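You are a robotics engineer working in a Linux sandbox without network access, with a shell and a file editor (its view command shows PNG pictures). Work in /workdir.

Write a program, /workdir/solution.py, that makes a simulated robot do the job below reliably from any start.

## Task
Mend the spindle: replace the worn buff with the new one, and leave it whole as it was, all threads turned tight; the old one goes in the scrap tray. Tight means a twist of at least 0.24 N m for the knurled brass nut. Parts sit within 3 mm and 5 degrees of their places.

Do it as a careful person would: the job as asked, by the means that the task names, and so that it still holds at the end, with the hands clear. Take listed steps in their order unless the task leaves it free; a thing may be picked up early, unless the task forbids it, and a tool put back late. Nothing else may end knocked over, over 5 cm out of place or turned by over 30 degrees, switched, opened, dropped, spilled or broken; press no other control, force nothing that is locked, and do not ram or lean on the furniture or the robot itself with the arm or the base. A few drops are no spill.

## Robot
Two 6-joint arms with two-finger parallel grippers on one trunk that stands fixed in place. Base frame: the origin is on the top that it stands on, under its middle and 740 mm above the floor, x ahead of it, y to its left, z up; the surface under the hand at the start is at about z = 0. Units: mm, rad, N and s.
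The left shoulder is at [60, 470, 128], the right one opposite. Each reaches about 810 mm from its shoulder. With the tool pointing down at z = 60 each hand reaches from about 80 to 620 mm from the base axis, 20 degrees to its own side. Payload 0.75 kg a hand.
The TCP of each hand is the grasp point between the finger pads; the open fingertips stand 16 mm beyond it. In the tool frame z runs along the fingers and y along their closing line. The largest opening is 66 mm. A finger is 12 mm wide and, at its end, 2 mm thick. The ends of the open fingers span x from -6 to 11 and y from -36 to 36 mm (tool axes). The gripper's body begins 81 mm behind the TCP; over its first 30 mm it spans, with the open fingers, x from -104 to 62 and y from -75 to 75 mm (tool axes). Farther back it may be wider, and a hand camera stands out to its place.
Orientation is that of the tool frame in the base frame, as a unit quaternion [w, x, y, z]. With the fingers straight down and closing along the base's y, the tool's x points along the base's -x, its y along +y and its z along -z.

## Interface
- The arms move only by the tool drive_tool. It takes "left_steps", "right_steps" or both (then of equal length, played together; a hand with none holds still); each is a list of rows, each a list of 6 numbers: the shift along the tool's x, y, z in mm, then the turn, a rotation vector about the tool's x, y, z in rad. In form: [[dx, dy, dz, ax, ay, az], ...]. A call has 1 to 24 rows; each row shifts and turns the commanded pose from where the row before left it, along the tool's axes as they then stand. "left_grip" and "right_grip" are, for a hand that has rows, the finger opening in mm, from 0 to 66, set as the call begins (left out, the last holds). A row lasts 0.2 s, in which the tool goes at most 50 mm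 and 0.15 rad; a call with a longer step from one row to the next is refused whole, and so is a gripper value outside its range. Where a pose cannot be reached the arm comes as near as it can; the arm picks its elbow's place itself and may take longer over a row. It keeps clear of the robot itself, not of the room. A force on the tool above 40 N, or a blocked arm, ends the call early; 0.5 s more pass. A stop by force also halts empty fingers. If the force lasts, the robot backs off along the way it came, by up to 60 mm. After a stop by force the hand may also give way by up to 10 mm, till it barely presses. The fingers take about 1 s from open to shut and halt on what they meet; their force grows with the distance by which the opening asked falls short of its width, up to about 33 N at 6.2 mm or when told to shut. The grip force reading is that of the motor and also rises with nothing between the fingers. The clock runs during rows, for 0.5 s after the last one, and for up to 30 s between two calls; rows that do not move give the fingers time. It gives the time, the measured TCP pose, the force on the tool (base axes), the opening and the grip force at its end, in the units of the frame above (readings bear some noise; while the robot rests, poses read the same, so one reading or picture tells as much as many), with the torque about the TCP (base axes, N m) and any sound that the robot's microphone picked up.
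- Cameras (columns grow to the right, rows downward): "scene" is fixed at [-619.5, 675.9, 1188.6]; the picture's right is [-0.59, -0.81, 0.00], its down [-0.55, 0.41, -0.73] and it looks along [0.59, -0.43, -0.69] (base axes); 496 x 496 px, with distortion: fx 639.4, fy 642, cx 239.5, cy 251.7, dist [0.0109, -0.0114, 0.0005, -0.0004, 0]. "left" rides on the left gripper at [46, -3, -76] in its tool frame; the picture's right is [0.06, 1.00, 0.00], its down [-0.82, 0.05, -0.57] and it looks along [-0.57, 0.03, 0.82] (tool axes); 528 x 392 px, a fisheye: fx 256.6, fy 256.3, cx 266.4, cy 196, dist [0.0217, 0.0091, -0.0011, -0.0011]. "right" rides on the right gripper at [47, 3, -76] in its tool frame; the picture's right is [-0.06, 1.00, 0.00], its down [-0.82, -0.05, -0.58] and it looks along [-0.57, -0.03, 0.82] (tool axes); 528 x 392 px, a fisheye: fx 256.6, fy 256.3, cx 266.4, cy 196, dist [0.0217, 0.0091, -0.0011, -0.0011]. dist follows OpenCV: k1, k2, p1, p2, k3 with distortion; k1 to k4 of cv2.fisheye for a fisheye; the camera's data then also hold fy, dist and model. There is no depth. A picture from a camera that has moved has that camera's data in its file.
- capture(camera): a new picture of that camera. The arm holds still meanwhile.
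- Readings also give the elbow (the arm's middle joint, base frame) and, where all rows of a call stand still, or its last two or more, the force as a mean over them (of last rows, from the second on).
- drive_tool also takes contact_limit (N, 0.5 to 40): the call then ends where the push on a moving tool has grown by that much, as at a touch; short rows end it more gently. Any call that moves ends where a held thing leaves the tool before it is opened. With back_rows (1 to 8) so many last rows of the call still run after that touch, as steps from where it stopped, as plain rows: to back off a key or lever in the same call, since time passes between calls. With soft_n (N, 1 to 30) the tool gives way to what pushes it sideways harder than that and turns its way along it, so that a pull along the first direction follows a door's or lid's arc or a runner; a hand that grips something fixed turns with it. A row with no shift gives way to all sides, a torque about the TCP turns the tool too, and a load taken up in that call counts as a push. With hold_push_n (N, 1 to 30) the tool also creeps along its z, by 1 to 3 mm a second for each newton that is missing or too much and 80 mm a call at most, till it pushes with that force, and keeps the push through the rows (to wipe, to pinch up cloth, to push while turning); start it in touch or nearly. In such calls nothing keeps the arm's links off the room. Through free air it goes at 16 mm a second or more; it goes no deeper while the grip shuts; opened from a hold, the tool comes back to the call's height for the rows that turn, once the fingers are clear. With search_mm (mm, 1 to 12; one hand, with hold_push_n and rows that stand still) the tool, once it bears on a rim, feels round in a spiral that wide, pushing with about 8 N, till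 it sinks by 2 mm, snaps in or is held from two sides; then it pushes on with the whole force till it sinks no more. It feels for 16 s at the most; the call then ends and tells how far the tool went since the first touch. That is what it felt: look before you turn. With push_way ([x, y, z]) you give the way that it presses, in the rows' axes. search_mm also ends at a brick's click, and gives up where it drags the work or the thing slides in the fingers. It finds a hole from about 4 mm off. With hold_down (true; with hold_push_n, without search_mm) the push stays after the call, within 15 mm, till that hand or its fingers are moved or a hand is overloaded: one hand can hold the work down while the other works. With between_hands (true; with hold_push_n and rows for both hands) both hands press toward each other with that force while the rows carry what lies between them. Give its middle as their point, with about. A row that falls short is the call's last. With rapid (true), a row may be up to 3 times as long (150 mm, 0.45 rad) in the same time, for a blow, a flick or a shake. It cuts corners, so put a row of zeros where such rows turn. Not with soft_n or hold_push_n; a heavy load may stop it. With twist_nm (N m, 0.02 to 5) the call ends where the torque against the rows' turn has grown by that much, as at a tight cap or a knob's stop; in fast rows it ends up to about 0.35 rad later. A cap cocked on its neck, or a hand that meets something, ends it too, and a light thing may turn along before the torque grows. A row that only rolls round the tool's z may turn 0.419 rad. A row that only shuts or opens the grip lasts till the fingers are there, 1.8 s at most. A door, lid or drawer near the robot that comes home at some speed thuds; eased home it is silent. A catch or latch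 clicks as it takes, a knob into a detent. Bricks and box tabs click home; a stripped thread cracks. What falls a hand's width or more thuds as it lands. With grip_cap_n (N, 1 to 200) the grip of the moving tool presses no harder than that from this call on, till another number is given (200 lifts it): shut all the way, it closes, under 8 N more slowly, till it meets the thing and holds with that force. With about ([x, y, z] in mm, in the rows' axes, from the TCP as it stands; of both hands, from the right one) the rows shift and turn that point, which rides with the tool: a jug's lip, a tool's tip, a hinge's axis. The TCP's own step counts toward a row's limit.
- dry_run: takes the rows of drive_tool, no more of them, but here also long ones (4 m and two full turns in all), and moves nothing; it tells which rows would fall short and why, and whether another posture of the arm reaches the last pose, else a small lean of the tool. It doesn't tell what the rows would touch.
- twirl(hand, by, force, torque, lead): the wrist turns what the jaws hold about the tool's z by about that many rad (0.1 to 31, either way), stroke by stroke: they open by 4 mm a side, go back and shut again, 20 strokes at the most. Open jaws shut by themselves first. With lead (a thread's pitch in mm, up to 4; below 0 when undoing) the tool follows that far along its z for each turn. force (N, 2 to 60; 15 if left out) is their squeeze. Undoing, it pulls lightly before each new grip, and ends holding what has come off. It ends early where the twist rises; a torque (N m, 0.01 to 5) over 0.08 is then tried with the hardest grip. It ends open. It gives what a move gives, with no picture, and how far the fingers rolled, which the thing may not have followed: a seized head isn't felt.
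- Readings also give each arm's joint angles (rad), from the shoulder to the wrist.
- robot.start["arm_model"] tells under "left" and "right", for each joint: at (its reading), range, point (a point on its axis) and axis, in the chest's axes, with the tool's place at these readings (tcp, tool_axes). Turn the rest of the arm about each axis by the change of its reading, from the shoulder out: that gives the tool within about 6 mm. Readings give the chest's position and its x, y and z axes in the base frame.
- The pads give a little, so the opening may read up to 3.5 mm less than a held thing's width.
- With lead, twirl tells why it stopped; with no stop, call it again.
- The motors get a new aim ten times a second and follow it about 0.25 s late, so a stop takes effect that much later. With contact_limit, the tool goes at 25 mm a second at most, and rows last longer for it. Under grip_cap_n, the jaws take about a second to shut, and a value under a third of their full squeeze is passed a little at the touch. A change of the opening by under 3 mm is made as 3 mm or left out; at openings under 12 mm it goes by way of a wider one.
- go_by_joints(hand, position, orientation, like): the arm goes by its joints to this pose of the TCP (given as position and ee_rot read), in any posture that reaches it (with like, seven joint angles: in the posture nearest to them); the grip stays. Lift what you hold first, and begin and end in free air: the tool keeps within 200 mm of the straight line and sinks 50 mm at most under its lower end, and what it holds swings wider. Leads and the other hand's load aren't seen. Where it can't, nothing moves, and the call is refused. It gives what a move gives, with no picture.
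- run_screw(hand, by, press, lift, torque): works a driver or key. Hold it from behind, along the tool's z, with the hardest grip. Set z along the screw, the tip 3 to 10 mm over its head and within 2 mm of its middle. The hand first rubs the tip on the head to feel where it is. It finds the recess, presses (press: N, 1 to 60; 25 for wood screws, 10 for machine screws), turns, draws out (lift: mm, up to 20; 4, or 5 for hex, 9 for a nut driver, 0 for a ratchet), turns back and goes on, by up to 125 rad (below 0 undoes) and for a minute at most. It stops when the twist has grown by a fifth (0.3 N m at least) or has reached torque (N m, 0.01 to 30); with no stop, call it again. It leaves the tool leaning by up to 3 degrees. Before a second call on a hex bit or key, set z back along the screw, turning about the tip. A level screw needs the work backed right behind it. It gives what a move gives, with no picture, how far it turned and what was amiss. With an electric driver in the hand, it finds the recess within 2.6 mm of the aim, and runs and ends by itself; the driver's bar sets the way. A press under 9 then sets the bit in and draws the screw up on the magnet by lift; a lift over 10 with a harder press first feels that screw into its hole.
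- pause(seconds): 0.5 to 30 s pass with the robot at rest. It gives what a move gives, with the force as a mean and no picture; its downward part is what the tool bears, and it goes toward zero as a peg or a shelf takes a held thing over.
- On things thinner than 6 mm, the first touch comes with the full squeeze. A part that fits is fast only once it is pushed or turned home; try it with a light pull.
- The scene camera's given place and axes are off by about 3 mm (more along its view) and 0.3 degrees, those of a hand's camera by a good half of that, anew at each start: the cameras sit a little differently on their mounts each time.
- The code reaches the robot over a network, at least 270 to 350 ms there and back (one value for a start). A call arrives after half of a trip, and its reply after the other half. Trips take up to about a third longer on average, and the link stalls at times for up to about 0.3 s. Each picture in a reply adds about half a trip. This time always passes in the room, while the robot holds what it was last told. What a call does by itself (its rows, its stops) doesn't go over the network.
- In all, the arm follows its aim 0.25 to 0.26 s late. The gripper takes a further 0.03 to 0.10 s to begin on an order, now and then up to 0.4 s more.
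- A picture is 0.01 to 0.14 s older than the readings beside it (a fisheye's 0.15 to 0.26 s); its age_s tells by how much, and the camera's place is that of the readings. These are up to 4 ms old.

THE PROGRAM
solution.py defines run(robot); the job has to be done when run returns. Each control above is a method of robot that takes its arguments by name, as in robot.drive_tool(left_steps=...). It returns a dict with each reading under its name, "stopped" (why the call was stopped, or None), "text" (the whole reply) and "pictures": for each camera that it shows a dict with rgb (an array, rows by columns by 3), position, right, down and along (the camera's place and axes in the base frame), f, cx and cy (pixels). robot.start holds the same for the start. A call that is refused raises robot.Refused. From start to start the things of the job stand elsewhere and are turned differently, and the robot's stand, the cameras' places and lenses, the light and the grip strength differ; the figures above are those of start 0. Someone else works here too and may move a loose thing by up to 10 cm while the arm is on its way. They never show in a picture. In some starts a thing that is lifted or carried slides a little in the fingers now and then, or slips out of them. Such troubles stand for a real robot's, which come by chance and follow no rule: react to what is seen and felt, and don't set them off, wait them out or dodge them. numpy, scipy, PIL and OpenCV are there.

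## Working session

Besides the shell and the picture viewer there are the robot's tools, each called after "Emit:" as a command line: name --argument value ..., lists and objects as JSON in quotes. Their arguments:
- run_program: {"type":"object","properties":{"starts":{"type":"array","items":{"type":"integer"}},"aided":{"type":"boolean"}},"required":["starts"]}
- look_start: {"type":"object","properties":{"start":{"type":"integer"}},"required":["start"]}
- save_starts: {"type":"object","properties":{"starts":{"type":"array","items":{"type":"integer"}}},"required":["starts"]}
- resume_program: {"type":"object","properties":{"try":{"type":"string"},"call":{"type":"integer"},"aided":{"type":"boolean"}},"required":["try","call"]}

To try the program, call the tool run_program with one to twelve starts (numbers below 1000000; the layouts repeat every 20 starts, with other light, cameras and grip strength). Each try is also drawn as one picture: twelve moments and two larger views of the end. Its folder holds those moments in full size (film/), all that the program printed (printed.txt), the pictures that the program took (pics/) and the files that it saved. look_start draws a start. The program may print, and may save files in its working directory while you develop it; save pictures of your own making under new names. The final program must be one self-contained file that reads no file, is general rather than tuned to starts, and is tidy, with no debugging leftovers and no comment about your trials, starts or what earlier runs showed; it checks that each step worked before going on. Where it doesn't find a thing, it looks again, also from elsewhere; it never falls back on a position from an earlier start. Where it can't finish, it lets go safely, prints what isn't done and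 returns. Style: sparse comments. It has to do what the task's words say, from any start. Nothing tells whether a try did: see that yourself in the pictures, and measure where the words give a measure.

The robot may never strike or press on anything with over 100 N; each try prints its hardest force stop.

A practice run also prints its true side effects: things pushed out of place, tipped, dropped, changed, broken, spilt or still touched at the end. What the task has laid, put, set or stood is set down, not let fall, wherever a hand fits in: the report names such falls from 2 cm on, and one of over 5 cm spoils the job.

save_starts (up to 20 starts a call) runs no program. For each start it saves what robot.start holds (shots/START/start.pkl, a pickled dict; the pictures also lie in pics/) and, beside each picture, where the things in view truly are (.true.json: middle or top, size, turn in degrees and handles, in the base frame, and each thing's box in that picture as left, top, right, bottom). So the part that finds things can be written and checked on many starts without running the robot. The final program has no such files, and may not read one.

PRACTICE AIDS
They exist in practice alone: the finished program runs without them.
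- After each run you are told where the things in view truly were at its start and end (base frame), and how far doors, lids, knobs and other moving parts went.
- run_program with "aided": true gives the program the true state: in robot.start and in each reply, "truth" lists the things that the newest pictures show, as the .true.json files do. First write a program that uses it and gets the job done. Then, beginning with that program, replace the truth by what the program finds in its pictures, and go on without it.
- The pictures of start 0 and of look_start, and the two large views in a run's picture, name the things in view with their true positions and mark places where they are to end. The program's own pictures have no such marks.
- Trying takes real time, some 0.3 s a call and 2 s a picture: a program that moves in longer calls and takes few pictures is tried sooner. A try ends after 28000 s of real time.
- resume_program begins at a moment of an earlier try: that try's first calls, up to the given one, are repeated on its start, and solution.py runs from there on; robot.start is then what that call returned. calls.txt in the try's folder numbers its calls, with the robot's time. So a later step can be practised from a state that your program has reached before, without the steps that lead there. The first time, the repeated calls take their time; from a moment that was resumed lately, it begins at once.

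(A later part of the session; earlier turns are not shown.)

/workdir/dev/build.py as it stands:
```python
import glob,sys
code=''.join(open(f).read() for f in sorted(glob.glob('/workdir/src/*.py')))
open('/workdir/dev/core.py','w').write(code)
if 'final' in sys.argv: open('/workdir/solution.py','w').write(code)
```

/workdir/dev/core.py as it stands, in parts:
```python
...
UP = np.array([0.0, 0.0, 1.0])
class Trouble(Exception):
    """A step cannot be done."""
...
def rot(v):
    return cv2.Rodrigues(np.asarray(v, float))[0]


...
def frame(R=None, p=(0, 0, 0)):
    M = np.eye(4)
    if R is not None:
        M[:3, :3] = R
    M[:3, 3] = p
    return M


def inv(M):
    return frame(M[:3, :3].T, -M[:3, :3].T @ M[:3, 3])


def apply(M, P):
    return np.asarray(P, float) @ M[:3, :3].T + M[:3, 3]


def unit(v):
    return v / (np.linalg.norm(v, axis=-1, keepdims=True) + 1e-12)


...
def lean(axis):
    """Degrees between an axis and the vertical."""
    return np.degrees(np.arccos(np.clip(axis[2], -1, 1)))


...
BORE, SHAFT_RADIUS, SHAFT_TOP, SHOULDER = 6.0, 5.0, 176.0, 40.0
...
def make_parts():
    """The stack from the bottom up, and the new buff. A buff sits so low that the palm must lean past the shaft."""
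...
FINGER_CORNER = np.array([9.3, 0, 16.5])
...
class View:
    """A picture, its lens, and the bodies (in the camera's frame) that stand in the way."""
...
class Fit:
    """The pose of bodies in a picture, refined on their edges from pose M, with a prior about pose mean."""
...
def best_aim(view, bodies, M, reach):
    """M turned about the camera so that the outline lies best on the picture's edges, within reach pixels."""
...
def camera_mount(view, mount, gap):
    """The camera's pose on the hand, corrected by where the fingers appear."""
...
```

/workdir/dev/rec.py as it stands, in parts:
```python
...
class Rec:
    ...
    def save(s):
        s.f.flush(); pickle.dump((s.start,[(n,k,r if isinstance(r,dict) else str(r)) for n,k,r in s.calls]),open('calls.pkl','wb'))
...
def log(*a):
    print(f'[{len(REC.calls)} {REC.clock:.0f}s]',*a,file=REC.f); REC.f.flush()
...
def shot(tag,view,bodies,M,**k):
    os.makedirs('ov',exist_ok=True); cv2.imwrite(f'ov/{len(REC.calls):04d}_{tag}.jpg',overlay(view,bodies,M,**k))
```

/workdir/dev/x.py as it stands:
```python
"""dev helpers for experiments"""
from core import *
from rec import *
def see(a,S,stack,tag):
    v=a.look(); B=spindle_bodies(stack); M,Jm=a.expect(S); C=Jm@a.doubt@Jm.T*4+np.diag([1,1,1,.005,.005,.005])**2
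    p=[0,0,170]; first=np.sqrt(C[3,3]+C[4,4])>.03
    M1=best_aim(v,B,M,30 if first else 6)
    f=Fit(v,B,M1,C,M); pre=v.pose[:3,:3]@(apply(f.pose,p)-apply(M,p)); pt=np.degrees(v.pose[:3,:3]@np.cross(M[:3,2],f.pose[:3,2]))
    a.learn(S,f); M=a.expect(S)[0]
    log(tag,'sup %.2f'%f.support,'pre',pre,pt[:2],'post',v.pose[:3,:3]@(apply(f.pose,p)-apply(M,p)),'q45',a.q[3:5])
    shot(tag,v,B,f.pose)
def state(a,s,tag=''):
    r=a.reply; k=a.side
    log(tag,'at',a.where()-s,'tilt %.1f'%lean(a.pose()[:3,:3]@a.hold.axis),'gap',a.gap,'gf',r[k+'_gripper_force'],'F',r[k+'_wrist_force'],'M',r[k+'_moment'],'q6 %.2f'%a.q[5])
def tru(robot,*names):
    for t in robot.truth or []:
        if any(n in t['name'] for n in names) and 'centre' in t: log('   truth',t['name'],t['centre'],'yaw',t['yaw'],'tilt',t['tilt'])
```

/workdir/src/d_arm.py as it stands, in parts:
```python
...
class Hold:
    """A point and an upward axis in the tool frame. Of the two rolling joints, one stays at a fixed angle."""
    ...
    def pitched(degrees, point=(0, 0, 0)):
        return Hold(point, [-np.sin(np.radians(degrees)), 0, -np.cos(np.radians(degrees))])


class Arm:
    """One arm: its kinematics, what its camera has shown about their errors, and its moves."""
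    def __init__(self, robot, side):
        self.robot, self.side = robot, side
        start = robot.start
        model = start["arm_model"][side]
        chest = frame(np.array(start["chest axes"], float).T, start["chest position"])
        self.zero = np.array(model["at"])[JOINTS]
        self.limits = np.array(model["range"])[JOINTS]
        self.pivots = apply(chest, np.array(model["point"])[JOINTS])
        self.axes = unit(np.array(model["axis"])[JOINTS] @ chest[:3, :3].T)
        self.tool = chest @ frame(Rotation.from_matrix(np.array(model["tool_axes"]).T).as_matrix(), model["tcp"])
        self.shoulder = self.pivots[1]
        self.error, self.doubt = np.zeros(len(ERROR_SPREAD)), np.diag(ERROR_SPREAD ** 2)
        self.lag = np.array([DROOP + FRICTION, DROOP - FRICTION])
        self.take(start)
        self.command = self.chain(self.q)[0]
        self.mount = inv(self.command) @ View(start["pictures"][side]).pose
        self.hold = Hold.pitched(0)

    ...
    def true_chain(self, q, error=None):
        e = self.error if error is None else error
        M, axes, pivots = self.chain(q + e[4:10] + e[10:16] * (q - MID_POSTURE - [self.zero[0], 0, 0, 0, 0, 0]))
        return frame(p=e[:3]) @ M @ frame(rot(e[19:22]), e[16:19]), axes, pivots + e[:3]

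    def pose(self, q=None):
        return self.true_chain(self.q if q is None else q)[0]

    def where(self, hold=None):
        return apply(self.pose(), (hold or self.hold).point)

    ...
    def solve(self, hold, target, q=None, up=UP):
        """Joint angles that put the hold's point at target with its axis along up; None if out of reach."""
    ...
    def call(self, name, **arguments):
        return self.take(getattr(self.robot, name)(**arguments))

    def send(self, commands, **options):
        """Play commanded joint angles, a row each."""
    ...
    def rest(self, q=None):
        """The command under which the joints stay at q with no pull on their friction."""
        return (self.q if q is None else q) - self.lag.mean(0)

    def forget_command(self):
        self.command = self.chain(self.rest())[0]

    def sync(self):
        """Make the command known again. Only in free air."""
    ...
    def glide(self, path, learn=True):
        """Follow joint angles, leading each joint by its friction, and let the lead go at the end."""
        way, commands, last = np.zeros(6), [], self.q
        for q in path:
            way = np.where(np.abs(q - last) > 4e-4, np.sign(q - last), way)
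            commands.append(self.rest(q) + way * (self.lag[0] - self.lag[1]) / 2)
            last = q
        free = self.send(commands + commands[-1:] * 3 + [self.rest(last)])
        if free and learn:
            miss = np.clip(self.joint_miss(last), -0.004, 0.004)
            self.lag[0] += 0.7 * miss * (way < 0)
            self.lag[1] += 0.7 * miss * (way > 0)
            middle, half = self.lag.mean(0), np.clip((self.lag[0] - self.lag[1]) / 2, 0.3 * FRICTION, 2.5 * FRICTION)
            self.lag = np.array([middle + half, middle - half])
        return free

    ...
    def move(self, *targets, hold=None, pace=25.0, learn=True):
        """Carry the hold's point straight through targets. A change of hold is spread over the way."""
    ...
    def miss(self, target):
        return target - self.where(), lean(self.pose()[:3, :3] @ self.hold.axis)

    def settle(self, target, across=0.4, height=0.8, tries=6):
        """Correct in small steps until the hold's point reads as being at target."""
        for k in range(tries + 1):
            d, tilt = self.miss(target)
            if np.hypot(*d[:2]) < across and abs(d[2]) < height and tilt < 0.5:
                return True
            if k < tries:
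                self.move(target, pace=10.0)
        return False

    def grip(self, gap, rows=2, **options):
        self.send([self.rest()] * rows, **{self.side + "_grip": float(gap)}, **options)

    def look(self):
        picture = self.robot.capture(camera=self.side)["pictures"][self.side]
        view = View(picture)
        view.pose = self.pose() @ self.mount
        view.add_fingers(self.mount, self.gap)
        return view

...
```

View /workdir/view/a.png

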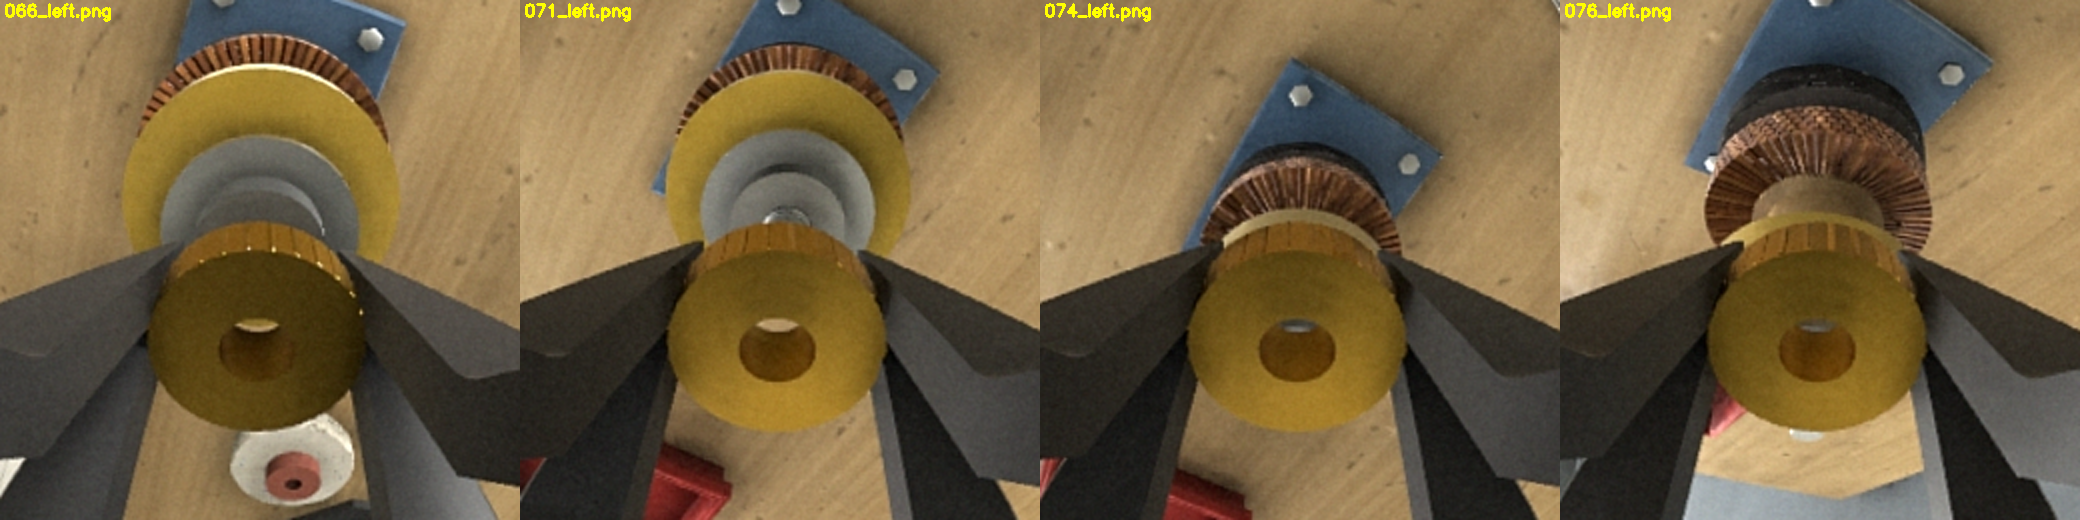

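```bash
cd /workdir
python3 - <<'E'
s=open('/workdir/src/d_arm.py').read()
s=s.replace('''    def settle(self, target, across=0.4, height=0.8, tries=6):
        """Correct in small steps until the hold's point reads as being at target."""
        for k in range(tries + 1):
            d, tilt = self.miss(target)
            if np.hypot(*d[:2]) < across and abs(d[2]) < height and tilt < 0.5:
                return True
            if k < tries:
                self.move(target, pace=10.0)
        return False
''','''    def settle(self, target, across=1.0, height=1.0, tries=4):
        """Correct in small steps; the last ones are made by the wrist alone, which has the shortest lever."""
        for _ in range(tries):
            d, tilt = self.miss(target)
            if np.hypot(*d[:2]) > max(across, 2.0) or abs(d[2]) > height or tilt > 1.0:
                self.move(target, pace=10.0)
            elif np.hypot(*d[:2]) > across:
                M, axes, pivots = self.true_chain(self.q)
                J = np.cross(axes, apply(M, self.hold.point) - pivots).T[:2] * [0, 0, 0, 1, 1, 0]
                step = J.T @ np.linalg.solve(J @ J.T + 900 * np.eye(2), d[:2])
                self.glide([self.q + step * (np.abs(step) > 8e-4)])
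            else:
                break

    def slide(self, dz, pace=6.0):
        """Go up or down from where the hand is, and keep its lean. Returns how far it went."""
        start, up, path = self.where(), self.pose()[:3, :3] @ self.hold.axis, [self.q]
        hold = Hold(self.hold.point, self.hold.axis, self.q[self.hold.fixed])
        for z in np.linspace(0, dz, int(abs(dz) / pace) + 2)[1:]:
            q = self.solve(hold, start + UP * z, path[-1], up)
            path.append(path[-1] if q is None else q)
        self.glide(path[1:], learn=False)
        return self.where()[2] - start[2]

    def roll(self, by, gap=None, step=0.41, **options):
        """Turn about the tool's z, clockwise from above, once the fingers have gone to gap."""
        n = int(abs(by) / step) + 1
        rows = [[0.0] * 6] * (gap is not None) + [[0, 0, 0, 0, 0, float(by / n)]] * n
        if gap is not None:
            options[self.side + "_grip"] = float(gap)
        self.command = self.command @ frame(rot(UP * by))
        if self.call("drive_tool", **{self.side + "_steps": rows}, **options)["stopped"]:
            self.forget_command()
            return False
        return True
''')
s=s.replace("self.lag[0] += 0.7 * miss","self.lag[0] += 0.4 * miss").replace("self.lag[1] += 0.7 * miss","self.lag[1] += 0.4 * miss")
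open('/workdir/src/d_arm.py','w').write(s)
E
cat >> dev/x.py <<'E'
PADS={0:(0,0,0),20:(3.5,0,8),42:(7,0,14)}
def hold_for(part,pitch=None):
    pitch=part.pitch if pitch is None else pitch
    h=Hold.pitched(pitch); c=np.array(PADS[pitch],float)
    tips=part.tips if pitch else -7.0
    h.point=c-h.axis*(tips+(c-FINGER_CORNER)@h.axis); return h
def along(axis,p):
    v=np.cross(UP,axis); n=np.linalg.norm(v)
    return frame(rot(v/n*np.arctan2(n,axis[2])) if n>1e-9 else np.diag([1,np.sign(axis[2]),np.sign(axis[2])]),p)
def cov(R,sig):
    T=np.kron(np.eye(2),R); return T@np.diag(np.square(sig))@T.T
def in_hand(a,part,tag='h'):
    v=a.look(); C=inv(a.mount); B=[(part.shape,frame())]
    M=C@along(a.hold.axis,a.hold.point)
    f=Fit(v,B,M,cov(C[:3,:3],(3,1.5,3,.04,.12,.04)),widths=(6,4,3,2,1.5,1.2,1.2))
    T=a.mount@f.pose; h=Hold(T[:3,3],T[:3,2]); h.fixed=a.hold.fixed
    log(tag,part.name,'sup %.2f n %d'%(f.support,f.count),'d',h.point-a.hold.point,'ang',np.degrees(np.cross(a.hold.axis,h.axis)),'gap',a.gap)
    shot(tag,v,B,f.pose); a.hold=h
    return v,f
def on_table(a,part,tag='t'):
    v=a.look(); C=inv(v.pose); B=[(part.shape,frame())]
    M=C@frame(p=part.place); M1=best_aim(v,B,M,20)
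    f=Fit(v,B,M1,cov(C[:3,:3],(8,8,3,.02,.02,.02)),M)
    T=v.pose@f.pose
    log(tag,part.name,'sup %.2f n %d'%(f.support,f.count),'d',T[:3,3]-part.place,'z %.1f'%T[2,3],'tilt %.1f'%lean(T[:3,2]))
    shot(tag,v,B,f.pose); part.place=T[:3,3]
E
cat > solution.py <<'E'
import sys; sys.path.insert(0,'/workdir/dev')
from x import *
REPLAY=None
def run(robot):
    robot=Rec(robot,REPLAY)
    try: main(robot)
    finally: robot.save()
def main(robot):
    tr={t['name']:t for t in robot.start['truth']}
    S=frame(p=[*tr['clamping flange']['centre'][:2],0]); s=S[:3,3]
    stack,new=make_parts(); new.place=np.r_[tr['buff']['centre'][:2],0]
    L,R=arms=[Arm(robot,h) for h in('left','right')]
    for a in arms:
        a.mount=camera_mount(View(robot.start['pictures'][a.side]),a.mount,a.gap)[0]; a.sync(); a.home=np.r_[300,a.shoulder[1]*.85,320]
    def out(a,p=s): return unit(np.r_[p[:2]-a.shoulder[:2],0])
    def survey(a,views):
        for back,z,pitch in views:
            a.move(s-out(a)*back+UP*z,hold=Hold.pitched(pitch)); see(a,S,stack,'v')
    def home(a): a.move(a.where()*[1,1,0]+UP*max(a.where()[2],215)); a.move(a.home,hold=Hold.pitched(10))
    def travel(a,p,hold=None):
        h=hold or a.hold; w=a.where(h); top=max(195,p[2])
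        if w[2]<top-5: a.move(a.where()+UP*(top-w[2]))
        a.move(np.r_[p[:2],top],p,hold=h)
    def set_down(a,part,spot):
        travel(a,spot+UP*12); a.move(spot-UP*6,pace=5,learn=False); state(a,spot,'down')
        part.place=a.where()*[1,1,0]; a.grip(min(66,part.width+22),1); a.hold=hold_for(part); a.move(a.where()+UP*50,pace=12); on_table(a,part); tru(robot,part.name.split()[-1])
    def pick(a,part):
        h=hold_for(part); travel(a,part.place+UP*50,h); a.grip(min(66,part.width+22),1); on_table(a,part)
        a.move(part.place+UP*18); on_table(a,part); a.move(part.place,pace=8); a.settle(part.place,1.5,1,2); state(a,part.place,'at')
        a.grip(0,1); a.move(a.where()+UP*40,pace=12); in_hand(a,part)
    def take(a,part):
        h=hold_for(part); travel(a,s+UP*(SHAFT_TOP+6),h); a.grip(min(66,part.width+22),1); see(a,S,stack,'s')
        seat=s+UP*part.seat
        a.move(seat+UP*20); see(a,S,stack,'s'); a.move(seat,pace=8); a.settle(seat,1.5,1,2); state(a,seat,'at '+part.name)
        a.grip(0,1); state(a,seat,'shut'); stack.pop()
        for z in list(np.arange(part.seat+20,SHAFT_TOP,40))+[SHAFT_TOP+15]:
            a.move(s+UP*z,pace=8,learn=False); state(a,s,'  lift')
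        in_hand(a,part); tru(robot,part.name.split()[-1])
    def put(a,part):
        travel(a,s+UP*(SHAFT_TOP+12)); in_hand(a,part)
        for k in range(8):
            aim=s+UP*(SHAFT_TOP+3)
            a.move(aim,pace=6); a.settle(aim,.35,1.2,5); state(a,s,'hover')
            a.slide(-14,3); state(a,s,'slid')
            if a.where()[2]<SHAFT_TOP-5: break
            a.look(); tru(robot,part.name.split()[-1]); a.slide(6)
        else: raise Trouble('no entry')
        if part.name=='nut': return
        for z in list(np.arange(SHAFT_TOP-30,part.seat+10,-40))+[part.seat-6]:
            a.move(s+UP*z,pace=8,learn=False); state(a,s,'  sink')
        a.grip(min(66,part.width+22),1); stack.append(part); a.hold=hold_for(part); a.move(a.where()+UP*20,pace=10); a.move(s+UP*(SHAFT_TOP+6),pace=15); see(a,S,stack,'s'); tru(robot,part.name.split()[-1])
    a=R; survey(a,[(120,280,10),(60,230,20),(90,130,35),(60,215,20),(0,200,0)])
    nut=stack[-1]; a.grip(50,1); a.hold=hold_for(nut); z=nut.seat
    a.move(s+UP*z,pace=8); a.settle(s+UP*z,.7,1,3); state(a,s,'at nut')
    for k in range(10):
        a.roll(a.q[5]+2.8,50); a.hold.roll=a.q[5]; a.settle(s+UP*z,1,1,2); a.roll(-5.6,0); z+=1.34; state(a,s,'stroke')
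        if k>=3:
            up=a.slide(9); state(a,s,'pull %.1f'%up); a.look(); tru(robot,'nut')
            if up>4: break
            a.send([a.rest()])
    stack.pop(); a.hold.roll=0; a.slide(10); a.move(s+UP*195); in_hand(a,nut)
    spots=[s+[170,-110,0],s+[170,-190,0],s+[180,-290,0],s+[-120,-160,0],s+[30,-170,0]]
    order=[nut]+stack[:0:-1]
    for part,spot in zip(order,spots):
        if part is not nut: take(a,part)
        set_down(a,part,spot)
    worn=stack[0]; take(R,worn); set_down(R,worn,np.r_[tr['scrap tray']['centre'][:2],4]); home(R)
    survey(L,[(120,280,10),(60,230,20),(60,130,35),(0,200,42)])
    pick(L,new); put(L,new); home(L)
    for part in order[::-1]:
        pick(a,part); put(a,part)
E
python3 dev/build.py
```

```text
(no output)
```

Emit:
run_program --starts '[1]' --aided true

```text
start 1: the program crashed; ended at 700 s after 363 calls; force stops 34, the hardest at 58 N; side effects: none; picture: runs/008_start1/film.png
truly, at the start (base frame, mm): buff middle [123.0, 247.0, 16.0], turned -32.0 degrees; round horsehair brush middle [260.0, 0.0, 88.0], turned -90.0 degrees; felt burnisher middle [260.0, 0.0, 134.0], turned -90.0 degrees; clamping flange middle [260.0, 0.0, 155.0], turned -90.0 degrees; knurled brass nut middle [260.0, 0.0, 170.0], turned -90.0 degrees; worn buff middle [260.0, 0.0, 56.0], turned -90.0 degrees; scrap tray top [270.0, -330.0, 4.0], turned -90.0 degrees; scrap tray middle [270.0, -330.0, 18.0], turned -90.0 degrees; leaflet middle [518.0, 300.0, 133.0], turned -106.0 degrees
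truly, at the end (base frame, mm): buff middle [230.0, 118.0, 16.0], turned 10.0 degrees; round horsehair brush middle [260.0, 0.0, 88.0], turned -89.0 degrees; felt burnisher middle [260.0, 0.0, 134.0], turned 7.0 degrees; clamping flange middle [260.0, 0.0, 155.0], turned 85.0 degrees; knurled brass nut middle [260.0, 0.0, 170.0], turned -84.0 degrees; worn buff middle [260.0, 0.0, 56.0], turned -89.0 degrees; scrap tray top [270.0, -330.0, 4.0], turned -90.0 degrees; leaflet middle [518.0, 300.0, 133.0], turned -106.0 degrees; scrap tray middle [270.0, -330.0, 18.0], turned -90.0 degrees
Traceback (most recent call last):
  File "solution.py", line 6, in run
    try: main(robot)
         ~~~~^^^^^^^
  File "solution.py", line 71, in main
    pick(a,part); put(a,part)
                  ~~~^^^^^^^^
  File "solution.py", line 47, in put
    else: raise Trouble('no entry')
          ^^^^^^^^^^^^^^^^^^^^^^^^^
core.Trouble: no entry
```

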